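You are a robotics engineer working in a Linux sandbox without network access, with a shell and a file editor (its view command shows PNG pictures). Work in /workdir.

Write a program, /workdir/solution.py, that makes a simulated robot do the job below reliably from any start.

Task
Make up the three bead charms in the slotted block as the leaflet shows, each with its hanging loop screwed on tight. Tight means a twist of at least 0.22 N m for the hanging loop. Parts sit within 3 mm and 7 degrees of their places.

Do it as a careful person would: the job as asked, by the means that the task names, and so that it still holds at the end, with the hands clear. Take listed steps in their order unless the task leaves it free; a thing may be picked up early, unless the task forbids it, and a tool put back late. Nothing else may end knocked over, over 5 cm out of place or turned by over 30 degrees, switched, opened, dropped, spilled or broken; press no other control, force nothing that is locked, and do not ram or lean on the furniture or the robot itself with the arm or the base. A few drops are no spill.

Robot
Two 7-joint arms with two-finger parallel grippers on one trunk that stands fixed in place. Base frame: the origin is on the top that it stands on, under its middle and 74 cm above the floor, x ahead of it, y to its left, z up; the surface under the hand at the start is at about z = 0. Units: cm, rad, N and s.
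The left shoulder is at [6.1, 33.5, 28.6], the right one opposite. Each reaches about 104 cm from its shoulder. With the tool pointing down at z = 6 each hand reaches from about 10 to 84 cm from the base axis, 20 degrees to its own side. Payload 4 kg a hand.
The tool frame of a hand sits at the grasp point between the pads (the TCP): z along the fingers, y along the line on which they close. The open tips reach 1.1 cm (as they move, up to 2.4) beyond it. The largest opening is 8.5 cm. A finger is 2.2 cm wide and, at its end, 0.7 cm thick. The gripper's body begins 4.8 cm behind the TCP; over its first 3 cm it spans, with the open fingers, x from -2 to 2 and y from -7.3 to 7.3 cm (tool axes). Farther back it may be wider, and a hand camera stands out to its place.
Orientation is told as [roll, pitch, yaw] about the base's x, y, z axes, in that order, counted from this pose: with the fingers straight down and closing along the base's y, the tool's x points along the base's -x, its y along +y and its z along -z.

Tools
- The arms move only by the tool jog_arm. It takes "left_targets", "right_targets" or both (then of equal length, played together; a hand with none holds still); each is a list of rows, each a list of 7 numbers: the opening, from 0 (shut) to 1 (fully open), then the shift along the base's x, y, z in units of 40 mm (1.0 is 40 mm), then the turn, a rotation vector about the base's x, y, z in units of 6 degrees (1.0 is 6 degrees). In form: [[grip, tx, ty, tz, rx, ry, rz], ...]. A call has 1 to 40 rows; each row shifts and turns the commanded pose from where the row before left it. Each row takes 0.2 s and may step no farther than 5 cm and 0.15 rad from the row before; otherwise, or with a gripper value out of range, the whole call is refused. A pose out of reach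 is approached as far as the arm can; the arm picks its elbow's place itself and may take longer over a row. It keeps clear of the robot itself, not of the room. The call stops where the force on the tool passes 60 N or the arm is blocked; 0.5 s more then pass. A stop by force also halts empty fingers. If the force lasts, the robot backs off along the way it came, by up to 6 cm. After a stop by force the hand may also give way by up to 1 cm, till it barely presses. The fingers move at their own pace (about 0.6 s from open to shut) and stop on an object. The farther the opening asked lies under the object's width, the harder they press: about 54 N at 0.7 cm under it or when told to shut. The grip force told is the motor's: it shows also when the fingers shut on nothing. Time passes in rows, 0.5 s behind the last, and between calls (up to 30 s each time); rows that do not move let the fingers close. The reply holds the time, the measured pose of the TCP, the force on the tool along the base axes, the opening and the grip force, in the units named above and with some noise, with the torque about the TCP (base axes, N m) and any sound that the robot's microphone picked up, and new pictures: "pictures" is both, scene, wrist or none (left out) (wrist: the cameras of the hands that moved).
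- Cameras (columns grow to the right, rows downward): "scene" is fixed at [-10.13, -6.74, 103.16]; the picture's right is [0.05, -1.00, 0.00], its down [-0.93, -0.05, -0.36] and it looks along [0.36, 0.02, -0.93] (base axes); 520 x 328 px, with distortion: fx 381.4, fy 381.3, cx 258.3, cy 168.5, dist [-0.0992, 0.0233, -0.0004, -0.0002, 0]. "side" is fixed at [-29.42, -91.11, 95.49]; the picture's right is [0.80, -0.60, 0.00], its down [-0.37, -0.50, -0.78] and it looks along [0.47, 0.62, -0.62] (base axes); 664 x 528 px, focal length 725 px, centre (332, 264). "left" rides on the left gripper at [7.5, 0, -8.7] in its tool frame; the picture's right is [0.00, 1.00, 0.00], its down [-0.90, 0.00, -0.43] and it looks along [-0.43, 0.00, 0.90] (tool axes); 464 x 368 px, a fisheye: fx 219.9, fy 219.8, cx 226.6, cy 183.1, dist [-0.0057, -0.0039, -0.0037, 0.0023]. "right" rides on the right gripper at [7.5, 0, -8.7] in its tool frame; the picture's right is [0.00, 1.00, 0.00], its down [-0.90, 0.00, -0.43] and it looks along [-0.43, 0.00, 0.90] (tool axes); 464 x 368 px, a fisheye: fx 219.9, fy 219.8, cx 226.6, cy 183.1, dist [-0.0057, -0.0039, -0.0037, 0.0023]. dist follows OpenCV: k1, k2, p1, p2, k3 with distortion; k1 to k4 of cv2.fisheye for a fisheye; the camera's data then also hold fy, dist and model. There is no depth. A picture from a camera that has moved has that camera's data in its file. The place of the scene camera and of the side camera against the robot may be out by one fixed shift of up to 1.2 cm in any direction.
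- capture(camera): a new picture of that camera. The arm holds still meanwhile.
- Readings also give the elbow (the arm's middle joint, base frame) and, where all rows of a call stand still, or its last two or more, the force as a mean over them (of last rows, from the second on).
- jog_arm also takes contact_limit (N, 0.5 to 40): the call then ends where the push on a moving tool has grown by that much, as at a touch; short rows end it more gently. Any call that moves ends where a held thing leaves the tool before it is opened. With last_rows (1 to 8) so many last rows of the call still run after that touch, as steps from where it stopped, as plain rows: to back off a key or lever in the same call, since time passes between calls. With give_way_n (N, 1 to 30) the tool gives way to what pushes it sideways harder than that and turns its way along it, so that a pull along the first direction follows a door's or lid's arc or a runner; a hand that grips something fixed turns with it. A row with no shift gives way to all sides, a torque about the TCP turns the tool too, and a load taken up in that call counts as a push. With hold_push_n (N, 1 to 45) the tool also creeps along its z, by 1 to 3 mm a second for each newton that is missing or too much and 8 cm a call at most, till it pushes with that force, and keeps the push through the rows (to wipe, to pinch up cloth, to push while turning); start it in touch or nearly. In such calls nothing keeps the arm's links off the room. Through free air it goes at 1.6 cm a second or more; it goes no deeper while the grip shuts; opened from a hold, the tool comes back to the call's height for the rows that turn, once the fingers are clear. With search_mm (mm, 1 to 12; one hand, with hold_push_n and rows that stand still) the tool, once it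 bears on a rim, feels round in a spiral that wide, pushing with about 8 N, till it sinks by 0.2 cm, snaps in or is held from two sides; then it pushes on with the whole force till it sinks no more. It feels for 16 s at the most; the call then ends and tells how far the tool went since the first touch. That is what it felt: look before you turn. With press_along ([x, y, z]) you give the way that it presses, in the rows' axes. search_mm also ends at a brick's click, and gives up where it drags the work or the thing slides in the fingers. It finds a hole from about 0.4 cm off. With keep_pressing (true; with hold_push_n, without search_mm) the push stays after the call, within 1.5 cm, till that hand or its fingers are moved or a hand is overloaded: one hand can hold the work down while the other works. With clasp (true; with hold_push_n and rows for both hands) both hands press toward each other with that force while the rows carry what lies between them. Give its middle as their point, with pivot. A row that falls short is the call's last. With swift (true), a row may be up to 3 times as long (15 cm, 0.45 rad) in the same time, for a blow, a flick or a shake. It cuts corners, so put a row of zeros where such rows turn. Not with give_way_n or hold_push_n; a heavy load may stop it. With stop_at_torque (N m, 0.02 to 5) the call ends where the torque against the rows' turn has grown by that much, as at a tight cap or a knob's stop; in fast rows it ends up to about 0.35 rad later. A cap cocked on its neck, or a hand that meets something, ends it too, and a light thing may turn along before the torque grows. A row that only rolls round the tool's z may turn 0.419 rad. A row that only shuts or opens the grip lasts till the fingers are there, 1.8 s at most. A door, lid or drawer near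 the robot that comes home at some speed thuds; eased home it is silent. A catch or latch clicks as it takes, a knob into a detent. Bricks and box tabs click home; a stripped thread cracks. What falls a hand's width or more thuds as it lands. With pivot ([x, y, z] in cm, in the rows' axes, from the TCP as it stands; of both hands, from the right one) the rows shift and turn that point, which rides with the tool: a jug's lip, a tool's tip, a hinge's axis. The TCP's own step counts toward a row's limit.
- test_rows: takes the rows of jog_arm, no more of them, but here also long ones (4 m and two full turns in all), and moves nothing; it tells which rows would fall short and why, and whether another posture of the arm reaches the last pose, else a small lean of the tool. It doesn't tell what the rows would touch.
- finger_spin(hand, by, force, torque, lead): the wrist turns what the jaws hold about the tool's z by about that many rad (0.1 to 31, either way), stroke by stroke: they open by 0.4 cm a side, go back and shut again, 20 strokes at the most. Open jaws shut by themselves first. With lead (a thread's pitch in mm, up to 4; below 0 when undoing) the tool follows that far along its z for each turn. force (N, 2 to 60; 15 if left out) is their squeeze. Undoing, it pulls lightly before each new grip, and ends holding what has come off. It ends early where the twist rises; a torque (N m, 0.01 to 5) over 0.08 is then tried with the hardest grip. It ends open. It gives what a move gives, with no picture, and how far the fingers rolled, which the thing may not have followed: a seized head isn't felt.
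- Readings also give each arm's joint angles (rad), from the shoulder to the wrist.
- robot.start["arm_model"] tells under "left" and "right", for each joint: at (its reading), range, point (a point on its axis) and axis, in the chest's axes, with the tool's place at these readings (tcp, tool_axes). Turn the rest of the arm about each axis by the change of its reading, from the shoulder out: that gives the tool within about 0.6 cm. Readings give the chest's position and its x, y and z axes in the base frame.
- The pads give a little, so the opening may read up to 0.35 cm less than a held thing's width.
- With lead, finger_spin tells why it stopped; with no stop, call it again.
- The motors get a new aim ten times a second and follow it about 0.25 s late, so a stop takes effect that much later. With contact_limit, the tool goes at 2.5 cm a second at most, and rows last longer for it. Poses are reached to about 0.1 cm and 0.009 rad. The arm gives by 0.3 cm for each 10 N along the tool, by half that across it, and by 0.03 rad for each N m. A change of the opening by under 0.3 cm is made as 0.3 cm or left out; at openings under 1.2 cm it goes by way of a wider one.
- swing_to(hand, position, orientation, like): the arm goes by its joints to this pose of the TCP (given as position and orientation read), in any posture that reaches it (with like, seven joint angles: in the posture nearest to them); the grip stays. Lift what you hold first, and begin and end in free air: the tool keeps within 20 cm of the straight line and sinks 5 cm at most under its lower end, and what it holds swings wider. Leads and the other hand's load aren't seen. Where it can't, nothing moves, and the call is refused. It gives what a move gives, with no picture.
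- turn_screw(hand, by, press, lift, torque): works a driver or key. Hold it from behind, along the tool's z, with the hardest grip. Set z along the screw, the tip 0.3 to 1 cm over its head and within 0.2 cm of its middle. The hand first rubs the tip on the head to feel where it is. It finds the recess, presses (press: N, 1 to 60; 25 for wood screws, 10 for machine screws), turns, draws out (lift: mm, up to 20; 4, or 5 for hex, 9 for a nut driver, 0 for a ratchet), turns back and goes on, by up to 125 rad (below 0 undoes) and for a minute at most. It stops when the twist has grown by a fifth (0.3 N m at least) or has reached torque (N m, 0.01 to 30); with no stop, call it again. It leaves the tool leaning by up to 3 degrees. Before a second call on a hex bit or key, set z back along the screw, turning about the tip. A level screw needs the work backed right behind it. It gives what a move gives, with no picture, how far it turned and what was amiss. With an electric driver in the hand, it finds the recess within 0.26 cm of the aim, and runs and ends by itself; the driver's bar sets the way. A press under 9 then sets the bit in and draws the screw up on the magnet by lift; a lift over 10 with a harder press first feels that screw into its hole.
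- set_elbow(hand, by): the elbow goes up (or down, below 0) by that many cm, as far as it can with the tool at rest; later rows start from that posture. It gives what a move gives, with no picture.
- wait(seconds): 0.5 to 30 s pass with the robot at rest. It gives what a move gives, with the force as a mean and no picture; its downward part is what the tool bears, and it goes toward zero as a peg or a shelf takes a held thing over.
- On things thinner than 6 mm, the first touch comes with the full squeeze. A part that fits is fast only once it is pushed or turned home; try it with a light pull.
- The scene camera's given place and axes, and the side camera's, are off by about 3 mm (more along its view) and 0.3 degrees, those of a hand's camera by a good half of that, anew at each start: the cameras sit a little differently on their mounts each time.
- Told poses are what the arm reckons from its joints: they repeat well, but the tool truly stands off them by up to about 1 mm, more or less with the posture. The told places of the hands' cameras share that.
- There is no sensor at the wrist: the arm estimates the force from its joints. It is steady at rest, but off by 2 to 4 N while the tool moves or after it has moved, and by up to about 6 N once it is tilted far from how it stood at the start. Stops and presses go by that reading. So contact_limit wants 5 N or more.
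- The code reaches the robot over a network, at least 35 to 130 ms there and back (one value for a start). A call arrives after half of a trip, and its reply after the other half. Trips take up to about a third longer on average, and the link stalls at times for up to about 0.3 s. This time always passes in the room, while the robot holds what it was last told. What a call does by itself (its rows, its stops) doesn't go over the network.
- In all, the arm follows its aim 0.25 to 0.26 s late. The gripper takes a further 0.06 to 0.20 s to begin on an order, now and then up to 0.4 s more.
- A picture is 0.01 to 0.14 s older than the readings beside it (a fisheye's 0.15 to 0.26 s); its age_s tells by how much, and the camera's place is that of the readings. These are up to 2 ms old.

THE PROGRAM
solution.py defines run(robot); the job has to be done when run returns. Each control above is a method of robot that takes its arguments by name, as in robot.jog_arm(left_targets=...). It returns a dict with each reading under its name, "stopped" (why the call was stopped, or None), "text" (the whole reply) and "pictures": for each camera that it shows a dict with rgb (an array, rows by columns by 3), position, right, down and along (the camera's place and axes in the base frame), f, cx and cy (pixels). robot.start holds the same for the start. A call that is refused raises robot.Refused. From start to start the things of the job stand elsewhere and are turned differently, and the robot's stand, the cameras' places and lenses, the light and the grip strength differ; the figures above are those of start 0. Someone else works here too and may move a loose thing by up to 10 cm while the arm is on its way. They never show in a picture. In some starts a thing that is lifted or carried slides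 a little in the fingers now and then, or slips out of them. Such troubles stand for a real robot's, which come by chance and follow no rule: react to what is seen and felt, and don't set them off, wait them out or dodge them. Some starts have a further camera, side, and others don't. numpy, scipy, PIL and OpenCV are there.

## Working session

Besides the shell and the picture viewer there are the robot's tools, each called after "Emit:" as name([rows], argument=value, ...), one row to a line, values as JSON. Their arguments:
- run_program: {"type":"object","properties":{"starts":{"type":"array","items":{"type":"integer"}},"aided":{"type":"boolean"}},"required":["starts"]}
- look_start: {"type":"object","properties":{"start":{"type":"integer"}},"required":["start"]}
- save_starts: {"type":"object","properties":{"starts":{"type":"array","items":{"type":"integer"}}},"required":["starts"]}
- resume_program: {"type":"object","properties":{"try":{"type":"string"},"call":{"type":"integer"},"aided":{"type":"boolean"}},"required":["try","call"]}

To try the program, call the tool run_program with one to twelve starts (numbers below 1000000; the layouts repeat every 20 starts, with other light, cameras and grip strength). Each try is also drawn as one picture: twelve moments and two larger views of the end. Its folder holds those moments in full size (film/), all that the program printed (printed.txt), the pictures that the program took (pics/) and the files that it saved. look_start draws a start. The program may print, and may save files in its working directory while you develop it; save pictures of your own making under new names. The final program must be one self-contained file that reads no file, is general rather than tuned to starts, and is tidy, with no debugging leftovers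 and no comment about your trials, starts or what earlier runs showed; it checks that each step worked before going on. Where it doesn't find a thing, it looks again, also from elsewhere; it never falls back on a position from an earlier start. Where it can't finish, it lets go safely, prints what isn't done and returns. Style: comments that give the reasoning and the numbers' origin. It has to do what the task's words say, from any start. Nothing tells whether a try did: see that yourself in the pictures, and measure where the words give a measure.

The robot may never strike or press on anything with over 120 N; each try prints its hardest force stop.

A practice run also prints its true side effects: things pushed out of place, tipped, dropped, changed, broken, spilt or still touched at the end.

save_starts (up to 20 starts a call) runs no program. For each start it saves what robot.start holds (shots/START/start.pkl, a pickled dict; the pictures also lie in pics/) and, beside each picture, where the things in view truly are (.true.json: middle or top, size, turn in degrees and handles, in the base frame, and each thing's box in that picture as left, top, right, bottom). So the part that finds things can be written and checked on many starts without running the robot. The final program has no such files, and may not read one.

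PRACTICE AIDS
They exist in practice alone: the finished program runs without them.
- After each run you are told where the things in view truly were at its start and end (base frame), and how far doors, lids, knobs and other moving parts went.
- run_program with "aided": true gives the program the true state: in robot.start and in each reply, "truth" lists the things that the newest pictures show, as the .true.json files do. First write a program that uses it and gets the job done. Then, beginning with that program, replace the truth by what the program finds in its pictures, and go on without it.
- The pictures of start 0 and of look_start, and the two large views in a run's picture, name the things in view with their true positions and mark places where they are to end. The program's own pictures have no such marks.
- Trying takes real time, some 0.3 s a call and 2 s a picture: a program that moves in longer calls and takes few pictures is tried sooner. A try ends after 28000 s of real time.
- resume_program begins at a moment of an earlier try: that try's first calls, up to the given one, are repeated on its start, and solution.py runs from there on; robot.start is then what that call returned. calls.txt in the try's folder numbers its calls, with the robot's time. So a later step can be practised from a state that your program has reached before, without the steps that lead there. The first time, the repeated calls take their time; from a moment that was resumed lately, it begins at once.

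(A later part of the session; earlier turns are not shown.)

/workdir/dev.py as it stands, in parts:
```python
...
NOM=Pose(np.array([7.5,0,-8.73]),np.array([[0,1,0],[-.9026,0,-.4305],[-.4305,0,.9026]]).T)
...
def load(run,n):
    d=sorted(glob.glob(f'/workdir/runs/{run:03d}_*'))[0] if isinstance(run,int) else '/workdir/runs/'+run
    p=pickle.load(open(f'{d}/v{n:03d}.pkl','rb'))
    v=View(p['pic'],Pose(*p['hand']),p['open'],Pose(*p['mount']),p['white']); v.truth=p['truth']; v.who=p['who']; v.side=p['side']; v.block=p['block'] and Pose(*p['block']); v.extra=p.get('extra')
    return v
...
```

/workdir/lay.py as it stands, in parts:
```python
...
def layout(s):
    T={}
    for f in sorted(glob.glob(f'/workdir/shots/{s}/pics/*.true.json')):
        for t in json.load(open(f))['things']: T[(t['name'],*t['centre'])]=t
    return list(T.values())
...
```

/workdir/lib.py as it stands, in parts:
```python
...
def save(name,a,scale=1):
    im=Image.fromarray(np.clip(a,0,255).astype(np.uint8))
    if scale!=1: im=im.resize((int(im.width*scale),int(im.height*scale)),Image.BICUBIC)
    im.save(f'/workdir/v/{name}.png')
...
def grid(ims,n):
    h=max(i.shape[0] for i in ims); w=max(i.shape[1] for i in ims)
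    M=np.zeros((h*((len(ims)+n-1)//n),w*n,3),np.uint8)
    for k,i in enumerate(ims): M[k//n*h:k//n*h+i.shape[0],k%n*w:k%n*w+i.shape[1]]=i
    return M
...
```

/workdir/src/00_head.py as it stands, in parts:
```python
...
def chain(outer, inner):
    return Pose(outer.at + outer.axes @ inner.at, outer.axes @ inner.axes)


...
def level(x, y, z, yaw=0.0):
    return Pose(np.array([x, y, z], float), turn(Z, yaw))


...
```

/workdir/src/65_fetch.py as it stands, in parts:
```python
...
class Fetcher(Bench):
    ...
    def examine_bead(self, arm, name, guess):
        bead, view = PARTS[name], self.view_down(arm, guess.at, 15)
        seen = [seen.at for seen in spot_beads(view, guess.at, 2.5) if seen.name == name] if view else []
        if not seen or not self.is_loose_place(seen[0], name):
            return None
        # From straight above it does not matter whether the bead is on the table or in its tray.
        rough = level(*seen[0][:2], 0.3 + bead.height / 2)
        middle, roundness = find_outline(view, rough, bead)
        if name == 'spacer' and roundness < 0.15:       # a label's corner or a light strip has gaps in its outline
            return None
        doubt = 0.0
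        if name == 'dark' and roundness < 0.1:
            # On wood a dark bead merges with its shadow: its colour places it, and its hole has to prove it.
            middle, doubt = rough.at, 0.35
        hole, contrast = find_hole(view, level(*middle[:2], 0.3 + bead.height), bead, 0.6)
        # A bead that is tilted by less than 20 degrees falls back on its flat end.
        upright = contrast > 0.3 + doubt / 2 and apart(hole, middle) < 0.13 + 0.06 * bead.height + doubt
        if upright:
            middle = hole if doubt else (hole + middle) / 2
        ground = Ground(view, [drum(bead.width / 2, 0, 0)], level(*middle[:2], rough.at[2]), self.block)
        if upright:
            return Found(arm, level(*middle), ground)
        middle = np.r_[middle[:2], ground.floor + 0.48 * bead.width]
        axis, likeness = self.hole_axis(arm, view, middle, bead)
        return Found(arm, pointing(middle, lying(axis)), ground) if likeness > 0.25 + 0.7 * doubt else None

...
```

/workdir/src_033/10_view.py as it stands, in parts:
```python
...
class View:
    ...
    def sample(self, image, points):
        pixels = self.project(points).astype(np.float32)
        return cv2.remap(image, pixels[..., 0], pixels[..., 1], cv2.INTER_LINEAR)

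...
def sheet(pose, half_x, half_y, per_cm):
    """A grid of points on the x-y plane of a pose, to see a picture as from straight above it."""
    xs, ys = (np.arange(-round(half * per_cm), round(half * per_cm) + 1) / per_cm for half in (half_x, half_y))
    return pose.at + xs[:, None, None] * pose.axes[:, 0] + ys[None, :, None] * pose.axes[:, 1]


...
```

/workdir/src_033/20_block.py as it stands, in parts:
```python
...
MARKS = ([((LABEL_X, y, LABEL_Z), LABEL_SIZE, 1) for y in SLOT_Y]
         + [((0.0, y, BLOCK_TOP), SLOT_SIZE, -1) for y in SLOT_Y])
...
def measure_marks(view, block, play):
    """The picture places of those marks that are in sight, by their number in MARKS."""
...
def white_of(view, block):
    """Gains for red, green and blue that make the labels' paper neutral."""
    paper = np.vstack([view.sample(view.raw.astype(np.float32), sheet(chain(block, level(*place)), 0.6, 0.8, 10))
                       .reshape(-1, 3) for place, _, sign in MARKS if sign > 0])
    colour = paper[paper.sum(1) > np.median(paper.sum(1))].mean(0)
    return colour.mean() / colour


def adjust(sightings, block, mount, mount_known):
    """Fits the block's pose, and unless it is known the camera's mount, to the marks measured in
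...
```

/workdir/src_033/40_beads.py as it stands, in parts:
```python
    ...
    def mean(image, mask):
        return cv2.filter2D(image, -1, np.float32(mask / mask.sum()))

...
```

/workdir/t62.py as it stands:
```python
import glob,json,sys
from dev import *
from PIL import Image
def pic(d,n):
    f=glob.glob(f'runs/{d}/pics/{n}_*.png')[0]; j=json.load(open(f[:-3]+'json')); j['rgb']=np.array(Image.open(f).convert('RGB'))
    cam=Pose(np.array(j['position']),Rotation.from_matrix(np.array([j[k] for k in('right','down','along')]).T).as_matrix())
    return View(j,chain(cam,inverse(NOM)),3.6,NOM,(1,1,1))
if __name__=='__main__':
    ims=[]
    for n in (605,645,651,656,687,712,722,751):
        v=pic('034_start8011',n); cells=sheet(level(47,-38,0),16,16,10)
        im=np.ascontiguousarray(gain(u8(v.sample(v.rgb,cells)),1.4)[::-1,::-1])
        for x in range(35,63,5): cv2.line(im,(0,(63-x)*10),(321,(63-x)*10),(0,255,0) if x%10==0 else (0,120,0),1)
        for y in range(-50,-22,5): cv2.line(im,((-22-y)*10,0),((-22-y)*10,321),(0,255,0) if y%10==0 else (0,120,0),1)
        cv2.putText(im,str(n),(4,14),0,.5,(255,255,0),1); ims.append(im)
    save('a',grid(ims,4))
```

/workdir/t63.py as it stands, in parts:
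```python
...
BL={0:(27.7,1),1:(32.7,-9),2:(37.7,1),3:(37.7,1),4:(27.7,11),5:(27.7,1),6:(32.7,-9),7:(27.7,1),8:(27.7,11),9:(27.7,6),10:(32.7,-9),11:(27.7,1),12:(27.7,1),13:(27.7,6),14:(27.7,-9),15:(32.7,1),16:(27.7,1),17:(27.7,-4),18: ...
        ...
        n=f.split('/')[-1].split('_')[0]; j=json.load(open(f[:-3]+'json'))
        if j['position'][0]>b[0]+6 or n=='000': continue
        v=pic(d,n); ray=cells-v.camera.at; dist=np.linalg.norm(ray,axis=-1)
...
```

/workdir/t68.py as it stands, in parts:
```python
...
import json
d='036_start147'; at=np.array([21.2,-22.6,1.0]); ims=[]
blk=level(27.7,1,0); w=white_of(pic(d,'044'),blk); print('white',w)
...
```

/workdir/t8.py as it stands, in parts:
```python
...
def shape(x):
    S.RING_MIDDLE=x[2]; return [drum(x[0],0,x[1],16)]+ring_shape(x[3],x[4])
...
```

View /workdir/v/a.png

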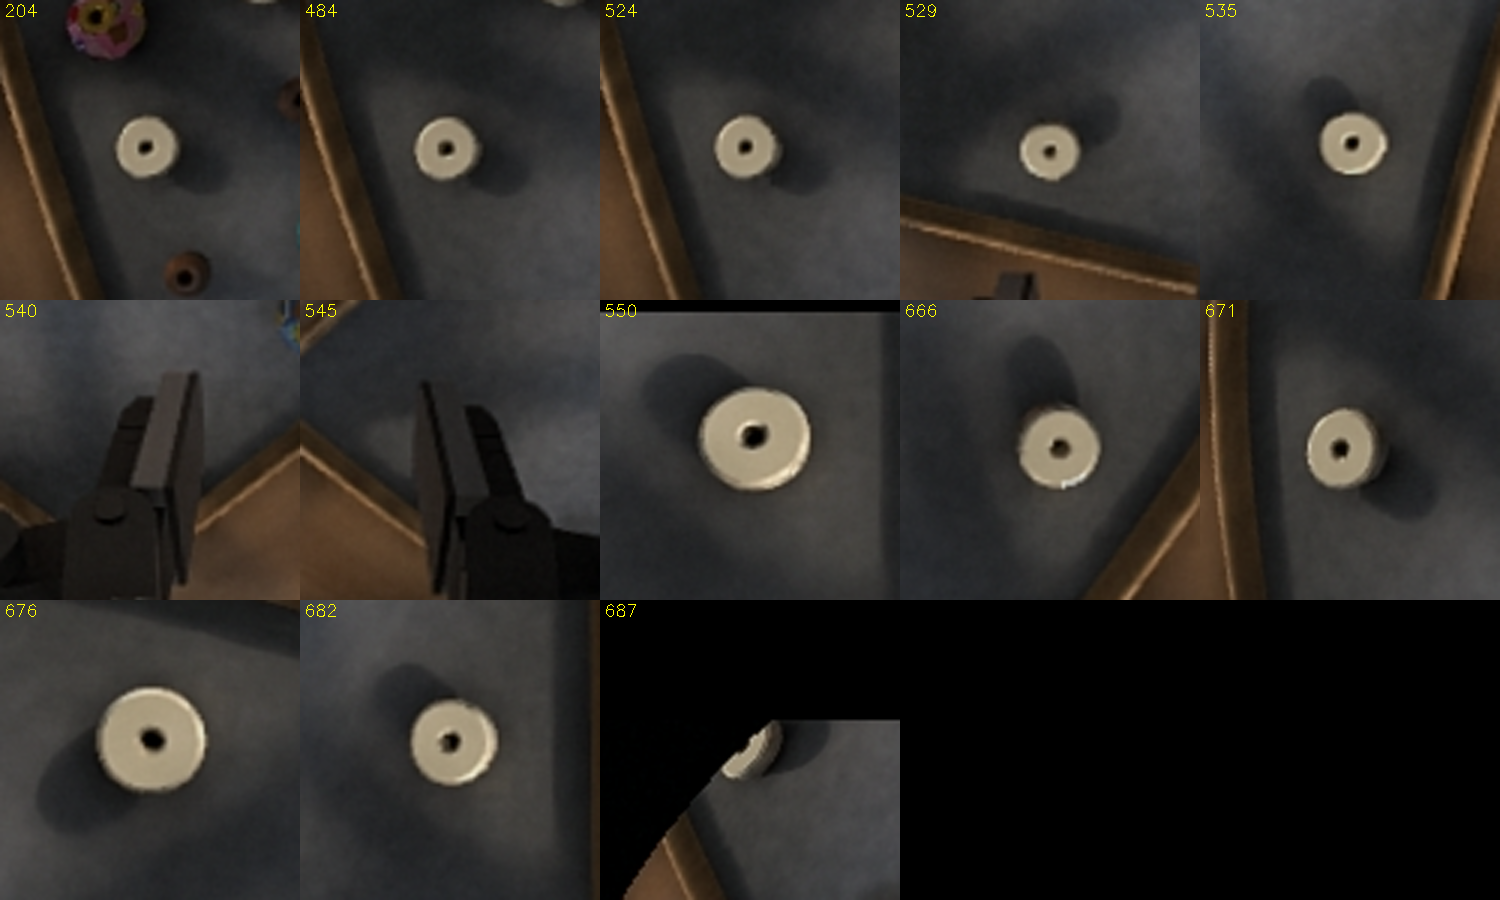

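```bash
cd /workdir; cat > t69.py <<'E'
# spacer tint and other colour measures over all whole tries
from dev import *
from t62 import pic
from t63 import BL
import json,re
def nums(d,side): return sorted((f.split('/')[-1].split('_')[0] for f in glob.glob(f'runs/{d}/pics/*_{side}.png')),key=int)[1:]
def tries(): return [os.path.basename(d) for r in ('032','033','034','036') for d in sorted(glob.glob(f'runs/{r}_*'))]
import os
def layout_of(d): return int(d.split('start')[1])%20
def first_wide(d):
    b=level(*BL[layout_of(d)],0); ns=nums(d,'right'); v0=pic(d,ns[0])
    px=measure_marks(v0,b,1.3); b2=adjust([(v0,px)],b,NOM,True)[0]; w=white_of(v0,b2)
    for n in ns[4:]:
        v=pic(d,n)
        if v.camera.at[2]>22: v.rgb=v.rgb*np.float32(w); return v,w,b,v0,b2
if __name__=='__main__':
  for d in tries():
    v,w,b,v0,b2=first_wide(d); T=json.load(open(f'shots/{layout_of(d)}/pics/000_scene.true.json'))['things']
    from lay import layout
    out=[]
    for t in layout(layout_of(d)):
        if 'spacer' in t['name']:
            c=np.array(t['centre'],float); c[2]=1.3
            rgb=v.sample(v.rgb,sheet(level(*c),0.9,0.9,8)); l=np.log(rgb+12); m=l[...,1]>np.percentile(l[...,1],40)
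            out.append((round(float((l[...,0]-l[...,2])[m].mean()),2),round(float((l[...,1]-l[...,2])[m].mean()),2)))
    lab=v0.sample(v0.raw.astype(np.float32),sheet(chain(b2,level(*MARKS[1][0])),0.6,0.8,10)).reshape(-1,3)
    print(d[:3],d[9:],w,np.percentile(lab,75,axis=0).round(),out,'mat',np.median(v.sample(np.log(v.rgb[...,0]+12)-np.log(v.rgb[...,2]+12),sheet(level(b.at[0]-1,b.at[1]-26,0.5),6,7,3))).round(2))
E
python3 t69.py
```

```text
032 20 [0.96 1.   1.04] [148. 142. 138.] [(0.09, 0.07), (0.06, 0.05), (0.03, 0.04)] mat -0.12
032 21 [0.97 1.01 1.02] [66. 61. 60.] [(0.08, 0.07), (0.12, 0.08), (0.06, 0.05)] mat -0.12
032 22 [1.   1.02 0.98] [67. 66. 69.] [(0.09, 0.07), (0.1, 0.08), (0.07, 0.06)] mat -0.12
032 23 [1.02 1.   0.99] [65. 66. 66.] [(0.08, 0.06), (0.1, 0.07), (0.06, 0.05)] mat -0.13
032 24 [0.96 1.   1.04] [154. 148. 142.] [(0.1, 0.06), (0.08, 0.05), (0.08, 0.06)] mat -0.1
032 25 [1.01 1.01 0.99] [149. 149. 153.] [(0.11, 0.08), (0.11, 0.08), (0.11, 0.08)] mat -0.11
032 26 [0.91 1.01 1.09] [67. 59. 54.] [(0.08, 0.07), (0.12, 0.08), (0.05, 0.05)] mat -0.11
032 27 [0.99 1.   1.  ] [170. 169. 169.] [(0.1, 0.08), (0.12, 0.08), (0.11, 0.08)] mat -0.1
032 28 [0.95 0.98 1.07] [107. 104.  96.] [(0.12, 0.09), (0.13, 0.09), (0.09, 0.07)] mat -0.06
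032 29 [1.01 1.01 0.98] [138. 139. 144.] [(0.1, 0.07), (0.14, 0.09), (0.11, 0.08)] mat -0.1
032 30 [0.96 0.99 1.05] [50. 47. 44.] [(0.07, 0.07), (0.08, 0.07), (0.05, 0.04)] mat -0.13
032 31 [0.92 0.99 1.11] [130. 120. 108.] [(0.1, 0.07), (0.08, 0.06), (0.06, 0.04)] mat -0.09
033 32 [0.96 1.01 1.03] [130. 124. 121.] [(0.1, 0.08), (0.11, 0.07), (0.11, 0.07)] mat -0.09
033 33 [0.93 1.01 1.07] [162. 149. 141.] [(0.1, 0.08), (0.12, 0.08), (0.1, 0.07)] mat -0.07
033 34 [0.97 1.   1.04] [110. 106. 103.] [(0.1, 0.07), (0.09, 0.07), (0.07, 0.06)] mat -0.11
033 35 [0.96 1.   1.04] [123. 117. 113.] [(0.08, 0.06), (0.12, 0.08), (0.07, 0.05)] mat -0.11
033 36 [1.   0.99 1.01] [146. 146. 142.] [(0.07, 0.06), (0.05, 0.05), (0.04, 0.04)] mat -0.14
033 37 [0.93 1.   1.08] [117. 109. 100.] [(0.08, 0.07), (0.08, 0.06), (0.06, 0.05)] mat -0.11
033 38 [0.98 1.   1.02] [127. 125. 122.] [(0.11, 0.08), (0.11, 0.08), (0.1, 0.07)] mat -0.1
033 39 [0.96 0.98 1.06] [117. 115. 107.] [(0.09, 0.08), (0.06, 0.05), (0.06, 0.05)] mat -0.11
033 40 [0.98 0.99 1.03] [166. 163. 158.] [(0.1, 0.08), (0.11, 0.08), (0.1, 0.07)] mat -0.09
033 41 [0.97 1.01 1.01] [60. 57. 56.] [(0.08, 0.06), (0.09, 0.07), (0.07, 0.06)] mat -0.12
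033 42 [0.97 1.01 1.03] [79. 75. 75.] [(0.09, 0.07), (0.08, 0.06), (0.07, 0.06)] mat -0.11
033 43 [0.97 0.99 1.04] [109. 108. 104.] [(0.11, 0.08), (0.08, 0.06), (0.1, 0.07)] mat -0.09
034 1004 [0.97 1.   1.03] [136. 132. 128.] [(0.14, 0.1), (0.14, 0.09), (0.08, 0.06)] mat -0.07
034 2005 [0.94 0.98 1.08] [114. 110.  99.] [(0.11, 0.08), (0.1, 0.06), (0.08, 0.05)] mat -0.1
034 3006 [0.97 1.   1.03] [63. 60. 57.] [(0.09, 0.07), (0.13, 0.09), (0.06, 0.05)] mat -0.12
034 4007 [1.   1.   1.01] [129. 128. 127.] [(0.09, 0.07), (0.06, 0.05), (0.03, 0.04)] mat -0.12
034 5008 [0.94 1.01 1.05] [184. 174. 165.] [(0.12, 0.08), (0.12, 0.08), (0.08, 0.06)] mat -0.07
034 502015 [0.95 0.99 1.06] [98. 96. 88.] [(0.09, 0.07), (0.1, 0.07), (0.07, 0.06)] mat -0.1
034 6009 [0.98 1.   1.02] [168. 164. 160.] [(0.09, 0.07), (0.05, 0.04), (0.06, 0.05)] mat -0.13
034 640019 [0.94 1.02 1.05] [140. 129. 124.] [(0.08, 0.06), (0.1, 0.07), (0.07, 0.05)] mat -0.09
034 7010 [0.98 1.   1.03] [65. 64. 63.] [(0.1, 0.07), (0.05, 0.04), (0.07, 0.05)] mat -0.09
034 73018 [1. 1. 1.] [131. 131. 130.] [(0.09, 0.07), (0.07, 0.06), (0.03, 0.03)] mat -0.13
034 8011 [0.97 1.   1.04] [144. 140. 134.] [(0.09, 0.07), (0.08, 0.06), (0.05, 0.04)] mat -0.11
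034 91014 [1.   1.01 0.99] [107. 107. 109.] [(0.09, 0.07), (0.09, 0.07), (0.07, 0.06)] mat -0.12
036 140 [0.98 1.01 1.01] [165. 159. 159.] [(0.09, 0.06), (0.09, 0.06), (0.05, 0.04)] mat -0.12
036 141 [1.02 1.01 0.98] [50. 50. 50.] [(0.09, 0.07), (0.13, 0.09), (0.08, 0.06)] mat -0.12
036 142 [0.94 0.99 1.07] [106. 100.  93.] [(0.06, 0.05), (0.1, 0.08), (0.05, 0.04)] mat -0.12
036 143 [0.97 0.99 1.03] [57. 56. 55.] [(0.11, 0.09), (0.06, 0.05), (0.09, 0.06)] mat -0.09
036 144 [1.01 0.99 1.  ] [173. 176. 175.] [(0.1, 0.07), (0.09, 0.06), (0.07, 0.05)] mat -0.12
036 145 [0.98 1.   1.02] [129. 128. 125.] [(0.09, 0.07), (0.06, 0.05), (0.03, 0.03)] mat -0.13
036 146 [1.04 1.   0.97] [78. 81. 85.] [(0.11, 0.08), (0.11, 0.08), (0.08, 0.06)] mat -0.12
036 147 [0.96 1.01 1.03] [108. 104. 102.] [(0.19, 0.13), (0.23, 0.16), (0.25, 0.17)] mat 0.01
036 148 [1.   1.   1.01] [146. 147. 146.] [(0.1, 0.07), (0.09, 0.06), (0.07, 0.06)] mat -0.11
036 149 [0.97 1.   1.03] [126. 122. 118.] [(0.09, 0.07), (0.05, 0.05), (0.05, 0.04)] mat -0.13
```

```bash
cd /workdir; cat > t70.py <<'E'
from t69 import *
ims=[]
for d in ('036_start147','032_start27','034_start4007'):
    b=level(*BL[layout_of(d)],0); ns=nums(d,'right'); print(d)
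    for n in ns[:14]:
        v=pic(d,n); l=np.log(v.rgb+12); t=l[...,0]-l[...,2]
        def at(cells):
            ok=v.sample(v.clear,cells)>.99
            return round(float(np.median(v.sample(t,cells)[ok])),2) if ok.mean()>.5 else None
        px=measure_marks(v,b,1.3)
        w=white_of(v,adjust([(v,px)],b,NOM,True)[0]) if len(px)>=4 else None
        print('  ',n,v.camera.at.round(),'white',w,'mat',at(sheet(level(b.at[0]-1,b.at[1]-26,0.5),6,7,3)),'wood',at(sheet(level(b.at[0]-1,b.at[1]-13,0),6,1,3)),at(sheet(level(b.at[0]+7,b.at[1],0),2,6,3)),'base',at(sheet(level(b.at[0]-3.8,b.at[1]+3.2,0.8),.6,1.4,5)))
        if n in (ns[0],ns[1],ns[4],ns[5]):
            im=np.ascontiguousarray(v.raw[::,::]); cv2.putText(im,d[9:]+' '+n,(4,16),0,.55,(255,255,0),1); ims.append(cv2.resize(im,None,fx=.8,fy=.8,interpolation=cv2.INTER_AREA))
save('a',grid(ims,4))
E
python3 t70.py
```

```text
036_start147
   044 [29.  6. 23.] white [0.96 1.01 1.03] mat 0.06 wood 0.56 0.55 base -0.04
   048 [27. -2. 17.] white [0.94 1.   1.06] mat None wood None 0.54 base -0.02
   051 [28.  5. 17.] white [0.96 1.01 1.03] mat None wood 0.62 0.54 base -0.02
   055 [22.  1. 17.] white [0.96 1.01 1.04] mat 0.09 wood 0.57 None base -0.04
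   204 [ 27. -24.  24.] white None mat 0.06 wood None None base None
   209 [ 26. -22.  15.] white None mat 0.07 wood None None base None
   229 [30. 12. 24.] white [0.97 1.01 1.02] mat None wood None 0.54 base -0.04
   240 [30. 12. 24.] white [0.97 1.01 1.02] mat None wood None 0.54 base -0.04
   246 [ 27. -24.  24.] white None mat 0.06 wood None None base None
   251 [ 21. -27.  17.] white [0.96 1.01 1.03] mat 0.04 wood 0.62 None base -0.02
   271 [32.  7. 23.] white [0.96 1.01 1.03] mat 0.06 wood 0.54 0.55 base -0.04
   281 [33.  7. 23.] white [0.97 1.01 1.03] mat 0.06 wood 0.54 0.55 base -0.04
   286 [ 27. -24.  24.] white None mat 0.06 wood None None base None
   291 [ 32. -32.  15.] white None mat 0.04 wood None None base None
032_start27
   043 [29.  6. 23.] white [0.99 1.   1.  ] mat -0.09 wood 0.4 0.47 base -0.09
   047 [28. -3. 17.] white [0.98 1.   1.01] mat None wood None 0.47 base -0.07
   050 [28.  4. 17.] white [0.99 1.   1.01] mat None wood 0.45 0.47 base -0.07
   054 [22.  1. 17.] white [0.99 1.   1.01] mat -0.08 wood 0.44 None base -0.1
   203 [ 27. -24.  24.] white None mat -0.09 wood None None base None
   208 [ 27. -23.  15.] white None mat -0.09 wood None None base None
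   228 [30. 12. 24.] white [1.   1.01 1.  ] mat None wood None 0.47 base -0.08
   240 [30. 12. 24.] white [1. 1. 1.] mat None wood None 0.46 base -0.08
   246 [ 27. -24.  24.] white None mat -0.09 wood None None base None
   251 [ 21. -27.  17.] white None mat -0.11 wood 0.47 None base None
   272 [33.  7. 23.] white [0.99 1.   1.  ] mat -0.1 wood 0.38 0.47 base -0.07
   282 [33.  7. 23.] white [0.99 1.   1.  ] mat -0.1 wood 0.38 0.47 base -0.08
   288 [ 27. -24.  24.] white None mat -0.09 wood None None base None
   292 [ 32. -32.  15.] white None mat -0.11 wood None None base None
034_start4007
   043 [29.  6. 23.] white [1.   1.   1.01] mat -0.09 wood 0.39 0.41 base -0.09
   047 [27. -3. 17.] white [1.01 1.   0.99] mat None wood None 0.45 base -0.13
   051 [28.  4. 17.] white [1. 1. 1.] mat None wood 0.43 0.41 base -0.11
   054 [22.  1. 17.] white [1.   1.   1.01] mat -0.1 wood 0.44 None base -0.11
   208 [ 27. -24.  24.] white [1. 1. 1.] mat -0.11 wood 0.4 0.44 base -0.11
   214 [ 27. -23.  15.] white None mat -0.12 wood None None base None
   231 [31. 12. 24.] white [1. 1. 1.] mat None wood None 0.42 base -0.06
   242 [31. 12. 24.] white [1. 1. 1.] mat None wood None 0.42 base -0.06
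   247 [ 27. -24.  24.] white [1. 1. 1.] mat -0.11 wood 0.39 0.44 base -0.1
   253 [ 21. -28.  17.] white [1. 1. 1.] mat -0.12 wood 0.45 None base -0.11
   271 [33.  7. 23.] white [1.   1.   1.01] mat -0.11 wood 0.38 0.42 base -0.08
   282 [33.  7. 22.] white [0.99 1.   1.01] mat -0.11 wood 0.38 0.42 base -0.08
   287 [ 27. -24.  24.] white [1. 1. 1.] mat -0.12 wood 0.39 0.44 base -0.1
   293 [ 32. -32.  15.] white None mat -0.13 wood None None base None
```

View /workdir/v/a.png

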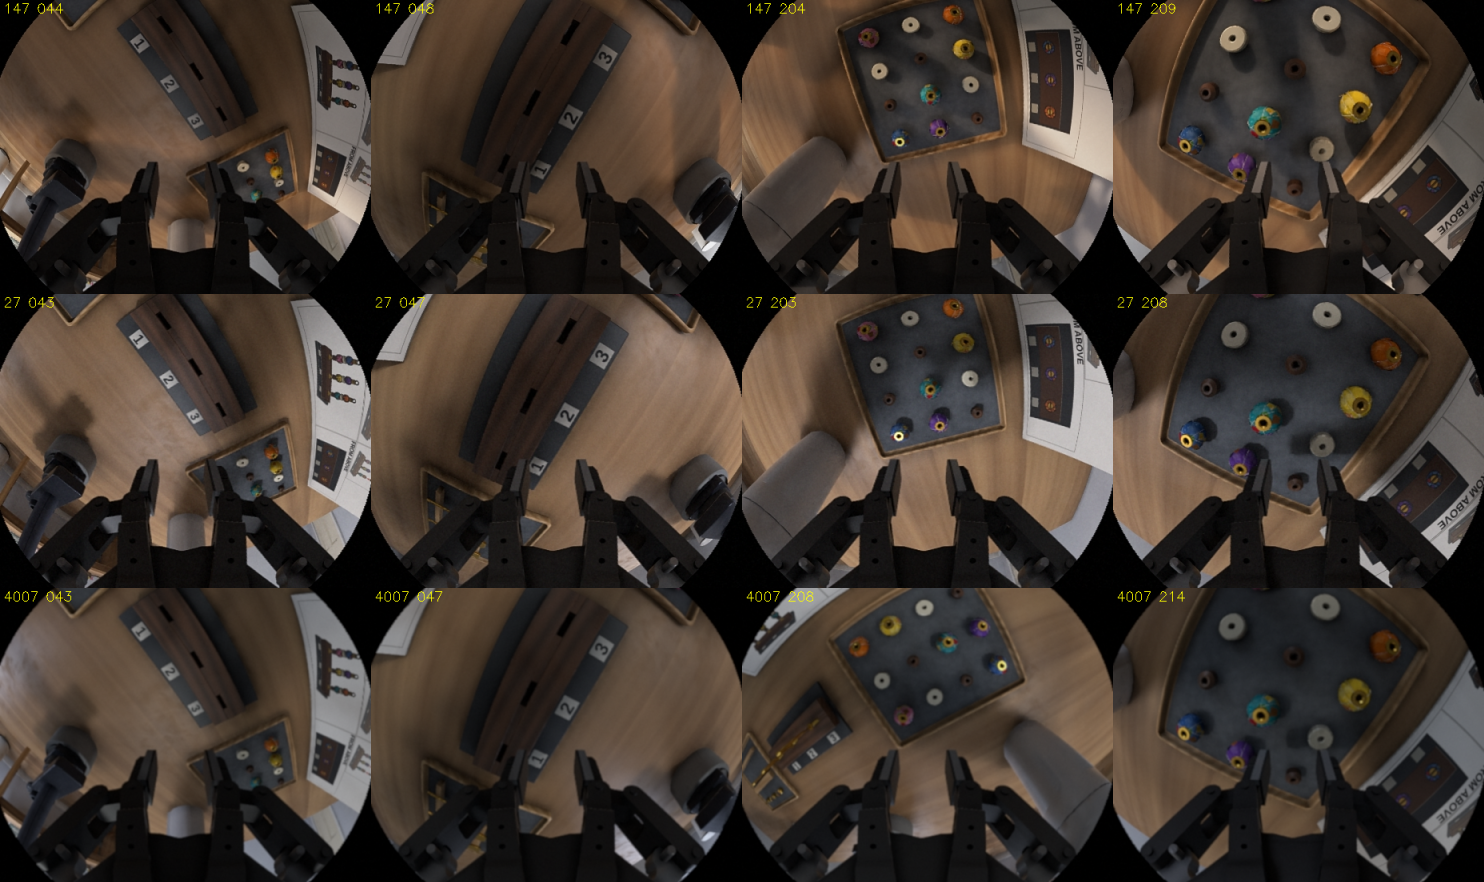

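Emit:
save_starts(starts=[147,200,201,202,203,204,205,206,207,208,209,210,211,212,213,214,215,216,217,218])

```text
shots/147: start.pkl, pics/000_scene.true.json, pics/000_right.true.json, pics/000_left.true.json, pics/000_side.true.json
shots/200: start.pkl, pics/000_scene.true.json, pics/000_right.true.json, pics/000_left.true.json, pics/000_side.true.json
shots/201: start.pkl, pics/000_scene.true.json, pics/000_right.true.json, pics/000_left.true.json, pics/000_side.true.json
shots/202: start.pkl, pics/000_scene.true.json, pics/000_right.true.json, pics/000_left.true.json, pics/000_side.true.json
shots/203: start.pkl, pics/000_scene.true.json, pics/000_right.true.json, pics/000_left.true.json, pics/000_side.true.json
shots/204: start.pkl, pics/000_scene.true.json, pics/000_right.true.json, pics/000_left.true.json, pics/000_side.true.json
shots/205: start.pkl, pics/000_scene.true.json, pics/000_right.true.json, pics/000_left.true.json, pics/000_side.true.json
shots/206: start.pkl, pics/000_scene.true.json, pics/000_right.true.json, pics/000_left.true.json, pics/000_side.true.json
shots/207: start.pkl, pics/000_scene.true.json, pics/000_right.true.json, pics/000_left.true.json, pics/000_side.true.json
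shots/208: start.pkl, pics/000_scene.true.json, pics/000_right.true.json, pics/000_left.true.json, pics/000_side.true.json
shots/209: start.pkl, pics/000_scene.true.json, pics/000_right.true.json, pics/000_left.true.json, pics/000_side.true.json
shots/210: start.pkl, pics/000_scene.true.json, pics/000_right.true.json, pics/000_left.true.json, pics/000_side.true.json
shots/211: start.pkl, pics/000_scene.true.json, pics/000_right.true.json, pics/000_left.true.json, pics/000_side.true.json
shots/212: start.pkl, pics/000_scene.true.json, pics/000_right.true.json, pics/000_left.true.json, pics/000_side.true.json
shots/213: start.pkl, pics/000_scene.true.json, pics/000_right.true.json, pics/000_left.true.json, pics/000_side.true.json
shots/214: start.pkl, pics/000_scene.true.json, pics/000_right.true.json, pics/000_left.true.json, pics/000_side.true.json
shots/215: start.pkl, pics/000_scene.true.json, pics/000_right.true.json, pics/000_left.true.json, pics/000_side.true.json
shots/216: start.pkl, pics/000_scene.true.json, pics/000_right.true.json, pics/000_left.true.json, pics/000_side.true.json
shots/217: start.pkl, pics/000_scene.true.json, pics/000_right.true.json, pics/000_left.true.json, pics/000_side.true.json
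shots/218: start.pkl, pics/000_scene.true.json, pics/000_right.true.json, pics/000_left.true.json, pics/000_side.true.json
```

```bash
cd /workdir; cat > t71.py <<'E'
# how unevenly coloured the light is over the table, from the scene camera
from dev import *
from t63 import BL
import os,json
from PIL import Image
def scene(f):
    p=json.load(open(f[:-3]+'json')); p['rgb']=np.array(Image.open(f).convert('RGB')); return p
def rect(p,cells):
    loc=(cells-np.array(p['position']))@np.array([p[k] for k in('right','down','along')]).T
    uv,_=cv2.projectPoints(loc.reshape(-1,3),np.zeros(3),np.zeros(3),np.array([[p['f'],0,p['cx']],[0,p.get('fy',p['f']),p['cy']],[0,0,1.]]),np.array(p.get('dist',[0]*5),float))
    uv=uv.reshape(*cells.shape[:2],2).astype(np.float32)
    return cv2.remap(p['rgb'],uv[...,0],uv[...,1],cv2.INTER_LINEAR)
def all_scenes():
    S={int(f.split('/')[1]):f for f in glob.glob('shots/*/pics/000_scene.png')}
    for f in glob.glob('runs/03[2-9]*/pics/000_scene.png')+glob.glob('runs/04*/pics/000_scene.png'): S.setdefault(int(f.split('/')[1].split('start')[1]),f)
    return S
def measure(s,f):
    b=BL[s%20]; p=scene(f); im=rect(p,sheet(level(b[0]-1,b[1],0),14,48,3))[::-1,::-1]
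    l=np.log(cv2.GaussianBlur(im.astype(np.float32),(0,0),1.5)+12); t=l[...,0]-l[...,2]
    m=np.median(t); wood=cv2.erode(np.uint8(t>m-0.22),np.ones((7,7)))>0
    return np.percentile(t[wood],97)-np.percentile(t[wood],8),m,np.percentile(l[...,1][wood],97)-np.percentile(l[...,1][wood],10),np.exp(np.median(l[...,1]))-12,np.ascontiguousarray(im)
if __name__=='__main__':
    R={s:measure(s,f) for s,f in all_scenes().items()}; print(len(R))
    order=sorted(R,key=lambda s:-R[s][0]); print([(s,round(float(R[s][0]),2)) for s in order[:30]])
    print('warm',[(s,round(float(R[s][1]),2)) for s in sorted(R,key=lambda s:-R[s][1])[:6]],'cold',[(s,round(float(R[s][1]),2)) for s in sorted(R,key=lambda s:R[s][1])[:6]])
    o2=sorted(R,key=lambda s:-R[s][2]); print('contrast',[(s,round(float(R[s][2]),2)) for s in o2[:16]])
    ims=[]
    for s in order[:20]+[s for s in o2 if s not in order[:20]][:10]:
        im=R[s][4]; cv2.putText(im,f'{s} {R[s][0]:.2f} {R[s][2]:.2f}',(4,12),0,.42,(255,255,0),1); ims.append(im)
    save('a',grid(ims,5))
E
python3 t71.py
```

```text
85
[(205, 0.57), (148, 0.55), (4007, 0.48), (29, 0.44), (13, 0.27), (215, 0.27), (35, 0.26), (20, 0.23), (147, 0.22), (216, 0.22), (200, 0.21), (33, 0.21), (18, 0.21), (140, 0.2), (217, 0.2), (144, 0.2), (32, 0.19), (212, 0.18), (11, 0.17), (218, 0.17), (22, 0.16), (37, 0.16), (145, 0.16), (149, 0.16), (36, 0.15), (1, 0.14), (207, 0.14), (16, 0.14), (9, 0.14), (12, 0.14)]
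warm [(26, 0.64), (8, 0.61), (2005, 0.57), (2, 0.55), (147, 0.54), (1004, 0.54)] cold [(4007, 0.05), (29, 0.21), (146, 0.22), (38, 0.23), (141, 0.24), (33, 0.25)]
contrast [(205, 1.04), (4007, 1.01), (148, 0.97), (1, 0.89), (5008, 0.87), (32, 0.85), (201, 0.81), (4, 0.81), (29, 0.79), (213, 0.78), (5, 0.77), (30, 0.75), (1004, 0.75), (200, 0.74), (216, 0.73), (9, 0.72)]
```

View /workdir/v/a.png

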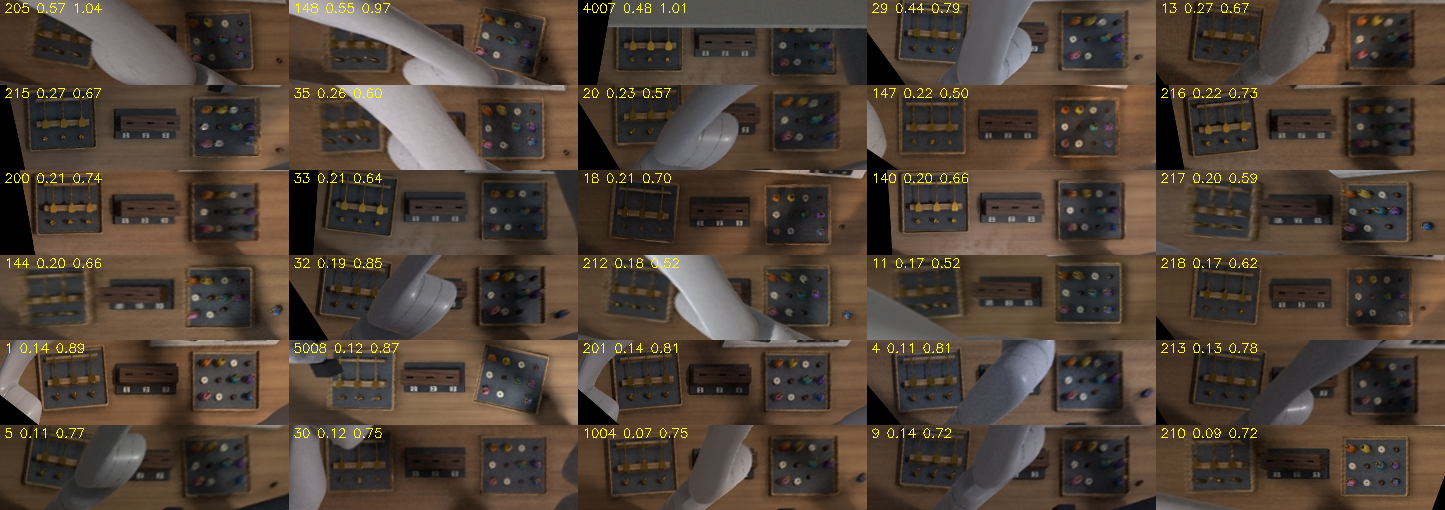

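Emit:
save_starts(starts=[220,221,222,223,224,225,226,227,228,229,230,231,232,233,234,235,236,237,238,239])

```text
shots/220: start.pkl, pics/000_scene.true.json, pics/000_right.true.json, pics/000_left.true.json, pics/000_side.true.json
shots/221: start.pkl, pics/000_scene.true.json, pics/000_right.true.json, pics/000_left.true.json, pics/000_side.true.json
shots/222: start.pkl, pics/000_scene.true.json, pics/000_right.true.json, pics/000_left.true.json, pics/000_side.true.json
shots/223: start.pkl, pics/000_scene.true.json, pics/000_right.true.json, pics/000_left.true.json, pics/000_side.true.json
shots/224: start.pkl, pics/000_scene.true.json, pics/000_right.true.json, pics/000_left.true.json, pics/000_side.true.json
shots/225: start.pkl, pics/000_scene.true.json, pics/000_right.true.json, pics/000_left.true.json, pics/000_side.true.json
shots/226: start.pkl, pics/000_scene.true.json, pics/000_right.true.json, pics/000_left.true.json, pics/000_side.true.json
shots/227: start.pkl, pics/000_scene.true.json, pics/000_right.true.json, pics/000_left.true.json, pics/000_side.true.json
shots/228: start.pkl, pics/000_scene.true.json, pics/000_right.true.json, pics/000_left.true.json, pics/000_side.true.json
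shots/229: start.pkl, pics/000_scene.true.json, pics/000_right.true.json, pics/000_left.true.json, pics/000_side.true.json
shots/230: start.pkl, pics/000_scene.true.json, pics/000_right.true.json, pics/000_left.true.json, pics/000_side.true.json
shots/231: start.pkl, pics/000_scene.true.json, pics/000_right.true.json, pics/000_left.true.json, pics/000_side.true.json
shots/232: start.pkl, pics/000_scene.true.json, pics/000_right.true.json, pics/000_left.true.json, pics/000_side.true.json
shots/233: start.pkl, pics/000_scene.true.json, pics/000_right.true.json, pics/000_left.true.json, pics/000_side.true.json
shots/234: start.pkl, pics/000_scene.true.json, pics/000_right.true.json, pics/000_left.true.json, pics/000_side.true.json
shots/235: start.pkl, pics/000_scene.true.json, pics/000_right.true.json, pics/000_left.true.json, pics/000_side.true.json
shots/236: start.pkl, pics/000_scene.true.json, pics/000_right.true.json, pics/000_left.true.json, pics/000_side.true.json
shots/237: start.pkl, pics/000_scene.true.json, pics/000_right.true.json, pics/000_left.true.json, pics/000_side.true.json
shots/238: start.pkl, pics/000_scene.true.json, pics/000_right.true.json, pics/000_left.true.json, pics/000_side.true.json
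shots/239: start.pkl, pics/000_scene.true.json, pics/000_right.true.json, pics/000_left.true.json, pics/000_side.true.json
```

Emit:
save_starts(starts=[240,241,242,243,244,245,246,247,248,249,250,251,252,253,254,255,256,257,258,259])

```text
shots/240: start.pkl, pics/000_scene.true.json, pics/000_right.true.json, pics/000_left.true.json, pics/000_side.true.json
shots/241: start.pkl, pics/000_scene.true.json, pics/000_right.true.json, pics/000_left.true.json, pics/000_side.true.json
shots/242: start.pkl, pics/000_scene.true.json, pics/000_right.true.json, pics/000_left.true.json, pics/000_side.true.json
shots/243: start.pkl, pics/000_scene.true.json, pics/000_right.true.json, pics/000_left.true.json, pics/000_side.true.json
shots/244: start.pkl, pics/000_scene.true.json, pics/000_right.true.json, pics/000_left.true.json, pics/000_side.true.json
shots/245: start.pkl, pics/000_scene.true.json, pics/000_right.true.json, pics/000_left.true.json, pics/000_side.true.json
shots/246: start.pkl, pics/000_scene.true.json, pics/000_right.true.json, pics/000_left.true.json, pics/000_side.true.json
shots/247: start.pkl, pics/000_scene.true.json, pics/000_right.true.json, pics/000_left.true.json, pics/000_side.true.json
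shots/248: start.pkl, pics/000_scene.true.json, pics/000_right.true.json, pics/000_left.true.json, pics/000_side.true.json
shots/249: start.pkl, pics/000_scene.true.json, pics/000_right.true.json, pics/000_left.true.json, pics/000_side.true.json
shots/250: start.pkl, pics/000_scene.true.json, pics/000_right.true.json, pics/000_left.true.json, pics/000_side.true.json
shots/251: start.pkl, pics/000_scene.true.json, pics/000_right.true.json, pics/000_left.true.json, pics/000_side.true.json
shots/252: start.pkl, pics/000_scene.true.json, pics/000_right.true.json, pics/000_left.true.json, pics/000_side.true.json
shots/253: start.pkl, pics/000_scene.true.json, pics/000_right.true.json, pics/000_left.true.json, pics/000_side.true.json
shots/254: start.pkl, pics/000_scene.true.json, pics/000_right.true.json, pics/000_left.true.json, pics/000_side.true.json
shots/255: start.pkl, pics/000_scene.true.json, pics/000_right.true.json, pics/000_left.true.json, pics/000_side.true.json
shots/256: start.pkl, pics/000_scene.true.json, pics/000_right.true.json, pics/000_left.true.json, pics/000_side.true.json
shots/257: start.pkl, pics/000_scene.true.json, pics/000_right.true.json, pics/000_left.true.json, pics/000_side.true.json
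shots/258: start.pkl, pics/000_scene.true.json, pics/000_right.true.json, pics/000_left.true.json, pics/000_side.true.json
shots/259: start.pkl, pics/000_scene.true.json, pics/000_right.true.json, pics/000_left.true.json, pics/000_side.true.json
```

Emit:
save_starts(starts=[260,261,262,263,264,265,266,267,268,269,270,271,272,273,274,275,276,277,278,279])

```text
shots/260: start.pkl, pics/000_scene.true.json, pics/000_right.true.json, pics/000_left.true.json, pics/000_side.true.json
shots/261: start.pkl, pics/000_scene.true.json, pics/000_right.true.json, pics/000_left.true.json, pics/000_side.true.json
shots/262: start.pkl, pics/000_scene.true.json, pics/000_right.true.json, pics/000_left.true.json, pics/000_side.true.json
shots/263: start.pkl, pics/000_scene.true.json, pics/000_right.true.json, pics/000_left.true.json, pics/000_side.true.json
shots/264: start.pkl, pics/000_scene.true.json, pics/000_right.true.json, pics/000_left.true.json, pics/000_side.true.json
shots/265: start.pkl, pics/000_scene.true.json, pics/000_right.true.json, pics/000_left.true.json, pics/000_side.true.json
shots/266: start.pkl, pics/000_scene.true.json, pics/000_right.true.json, pics/000_left.true.json, pics/000_side.true.json
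shots/267: start.pkl, pics/000_scene.true.json, pics/000_right.true.json, pics/000_left.true.json, pics/000_side.true.json
shots/268: start.pkl, pics/000_scene.true.json, pics/000_right.true.json, pics/000_left.true.json, pics/000_side.true.json
shots/269: start.pkl, pics/000_scene.true.json, pics/000_right.true.json, pics/000_left.true.json, pics/000_side.true.json
shots/270: start.pkl, pics/000_scene.true.json, pics/000_right.true.json, pics/000_left.true.json, pics/000_side.true.json
shots/271: start.pkl, pics/000_scene.true.json, pics/000_right.true.json, pics/000_left.true.json, pics/000_side.true.json
shots/272: start.pkl, pics/000_scene.true.json, pics/000_right.true.json, pics/000_left.true.json, pics/000_side.true.json
shots/273: start.pkl, pics/000_scene.true.json, pics/000_right.true.json, pics/000_left.true.json, pics/000_side.true.json
shots/274: start.pkl, pics/000_scene.true.json, pics/000_right.true.json, pics/000_left.true.json, pics/000_side.true.json
shots/275: start.pkl, pics/000_scene.true.json, pics/000_right.true.json, pics/000_left.true.json, pics/000_side.true.json
shots/276: start.pkl, pics/000_scene.true.json, pics/000_right.true.json, pics/000_left.true.json, pics/000_side.true.json
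shots/277: start.pkl, pics/000_scene.true.json, pics/000_right.true.json, pics/000_left.true.json, pics/000_side.true.json
shots/278: start.pkl, pics/000_scene.true.json, pics/000_right.true.json, pics/000_left.true.json, pics/000_side.true.json
shots/279: start.pkl, pics/000_scene.true.json, pics/000_right.true.json, pics/000_left.true.json, pics/000_side.true.json
```

Emit:
save_starts(starts=[280,281,282,283,284,285,286,287,288,289,290,291,292,293,294,295,296,297,298,299])

```text
shots/280: start.pkl, pics/000_scene.true.json, pics/000_right.true.json, pics/000_left.true.json, pics/000_side.true.json
shots/281: start.pkl, pics/000_scene.true.json, pics/000_right.true.json, pics/000_left.true.json, pics/000_side.true.json
shots/282: start.pkl, pics/000_scene.true.json, pics/000_right.true.json, pics/000_left.true.json, pics/000_side.true.json
shots/283: start.pkl, pics/000_scene.true.json, pics/000_right.true.json, pics/000_left.true.json, pics/000_side.true.json
shots/284: start.pkl, pics/000_scene.true.json, pics/000_right.true.json, pics/000_left.true.json, pics/000_side.true.json
shots/285: start.pkl, pics/000_scene.true.json, pics/000_right.true.json, pics/000_left.true.json, pics/000_side.true.json
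shots/286: start.pkl, pics/000_scene.true.json, pics/000_right.true.json, pics/000_left.true.json, pics/000_side.true.json
shots/287: start.pkl, pics/000_scene.true.json, pics/000_right.true.json, pics/000_left.true.json, pics/000_side.true.json
shots/288: start.pkl, pics/000_scene.true.json, pics/000_right.true.json, pics/000_left.true.json, pics/000_side.true.json
shots/289: start.pkl, pics/000_scene.true.json, pics/000_right.true.json, pics/000_left.true.json, pics/000_side.true.json
shots/290: start.pkl, pics/000_scene.true.json, pics/000_right.true.json, pics/000_left.true.json, pics/000_side.true.json
shots/291: start.pkl, pics/000_scene.true.json, pics/000_right.true.json, pics/000_left.true.json, pics/000_side.true.json
shots/292: start.pkl, pics/000_scene.true.json, pics/000_right.true.json, pics/000_left.true.json, pics/000_side.true.json
shots/293: start.pkl, pics/000_scene.true.json, pics/000_right.true.json, pics/000_left.true.json, pics/000_side.true.json
shots/294: start.pkl, pics/000_scene.true.json, pics/000_right.true.json, pics/000_left.true.json, pics/000_side.true.json
shots/295: start.pkl, pics/000_scene.true.json, pics/000_right.true.json, pics/000_left.true.json, pics/000_side.true.json
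shots/296: start.pkl, pics/000_scene.true.json, pics/000_right.true.json, pics/000_left.true.json, pics/000_side.true.json
shots/297: start.pkl, pics/000_scene.true.json, pics/000_right.true.json, pics/000_left.true.json, pics/000_side.true.json
shots/298: start.pkl, pics/000_scene.true.json, pics/000_right.true.json, pics/000_left.true.json, pics/000_side.true.json
shots/299: start.pkl, pics/000_scene.true.json, pics/000_right.true.json, pics/000_left.true.json, pics/000_side.true.json
```

Emit:
save_starts(starts=[300,301,302,303,304,305,306,307,308,309,310,311,312,313,314,315,316,317,318,319])

```text
shots/300: start.pkl, pics/000_scene.true.json, pics/000_right.true.json, pics/000_left.true.json, pics/000_side.true.json
shots/301: start.pkl, pics/000_scene.true.json, pics/000_right.true.json, pics/000_left.true.json, pics/000_side.true.json
shots/302: start.pkl, pics/000_scene.true.json, pics/000_right.true.json, pics/000_left.true.json, pics/000_side.true.json
shots/303: start.pkl, pics/000_scene.true.json, pics/000_right.true.json, pics/000_left.true.json, pics/000_side.true.json
shots/304: start.pkl, pics/000_scene.true.json, pics/000_right.true.json, pics/000_left.true.json, pics/000_side.true.json
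shots/305: start.pkl, pics/000_scene.true.json, pics/000_right.true.json, pics/000_left.true.json, pics/000_side.true.json
shots/306: start.pkl, pics/000_scene.true.json, pics/000_right.true.json, pics/000_left.true.json, pics/000_side.true.json
shots/307: start.pkl, pics/000_scene.true.json, pics/000_right.true.json, pics/000_left.true.json, pics/000_side.true.json
shots/308: start.pkl, pics/000_scene.true.json, pics/000_right.true.json, pics/000_left.true.json, pics/000_side.true.json
shots/309: start.pkl, pics/000_scene.true.json, pics/000_right.true.json, pics/000_left.true.json, pics/000_side.true.json
shots/310: start.pkl, pics/000_scene.true.json, pics/000_right.true.json, pics/000_left.true.json, pics/000_side.true.json
shots/311: start.pkl, pics/000_scene.true.json, pics/000_right.true.json, pics/000_left.true.json, pics/000_side.true.json
shots/312: start.pkl, pics/000_scene.true.json, pics/000_right.true.json, pics/000_left.true.json, pics/000_side.true.json
shots/313: start.pkl, pics/000_scene.true.json, pics/000_right.true.json, pics/000_left.true.json, pics/000_side.true.json
shots/314: start.pkl, pics/000_scene.true.json, pics/000_right.true.json, pics/000_left.true.json, pics/000_side.true.json
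shots/315: start.pkl, pics/000_scene.true.json, pics/000_right.true.json, pics/000_left.true.json, pics/000_side.true.json
shots/316: start.pkl, pics/000_scene.true.json, pics/000_right.true.json, pics/000_left.true.json, pics/000_side.true.json
shots/317: start.pkl, pics/000_scene.true.json, pics/000_right.true.json, pics/000_left.true.json, pics/000_side.true.json
shots/318: start.pkl, pics/000_scene.true.json, pics/000_right.true.json, pics/000_left.true.json, pics/000_side.true.json
shots/319: start.pkl, pics/000_scene.true.json, pics/000_right.true.json, pics/000_left.true.json, pics/000_side.true.json
```

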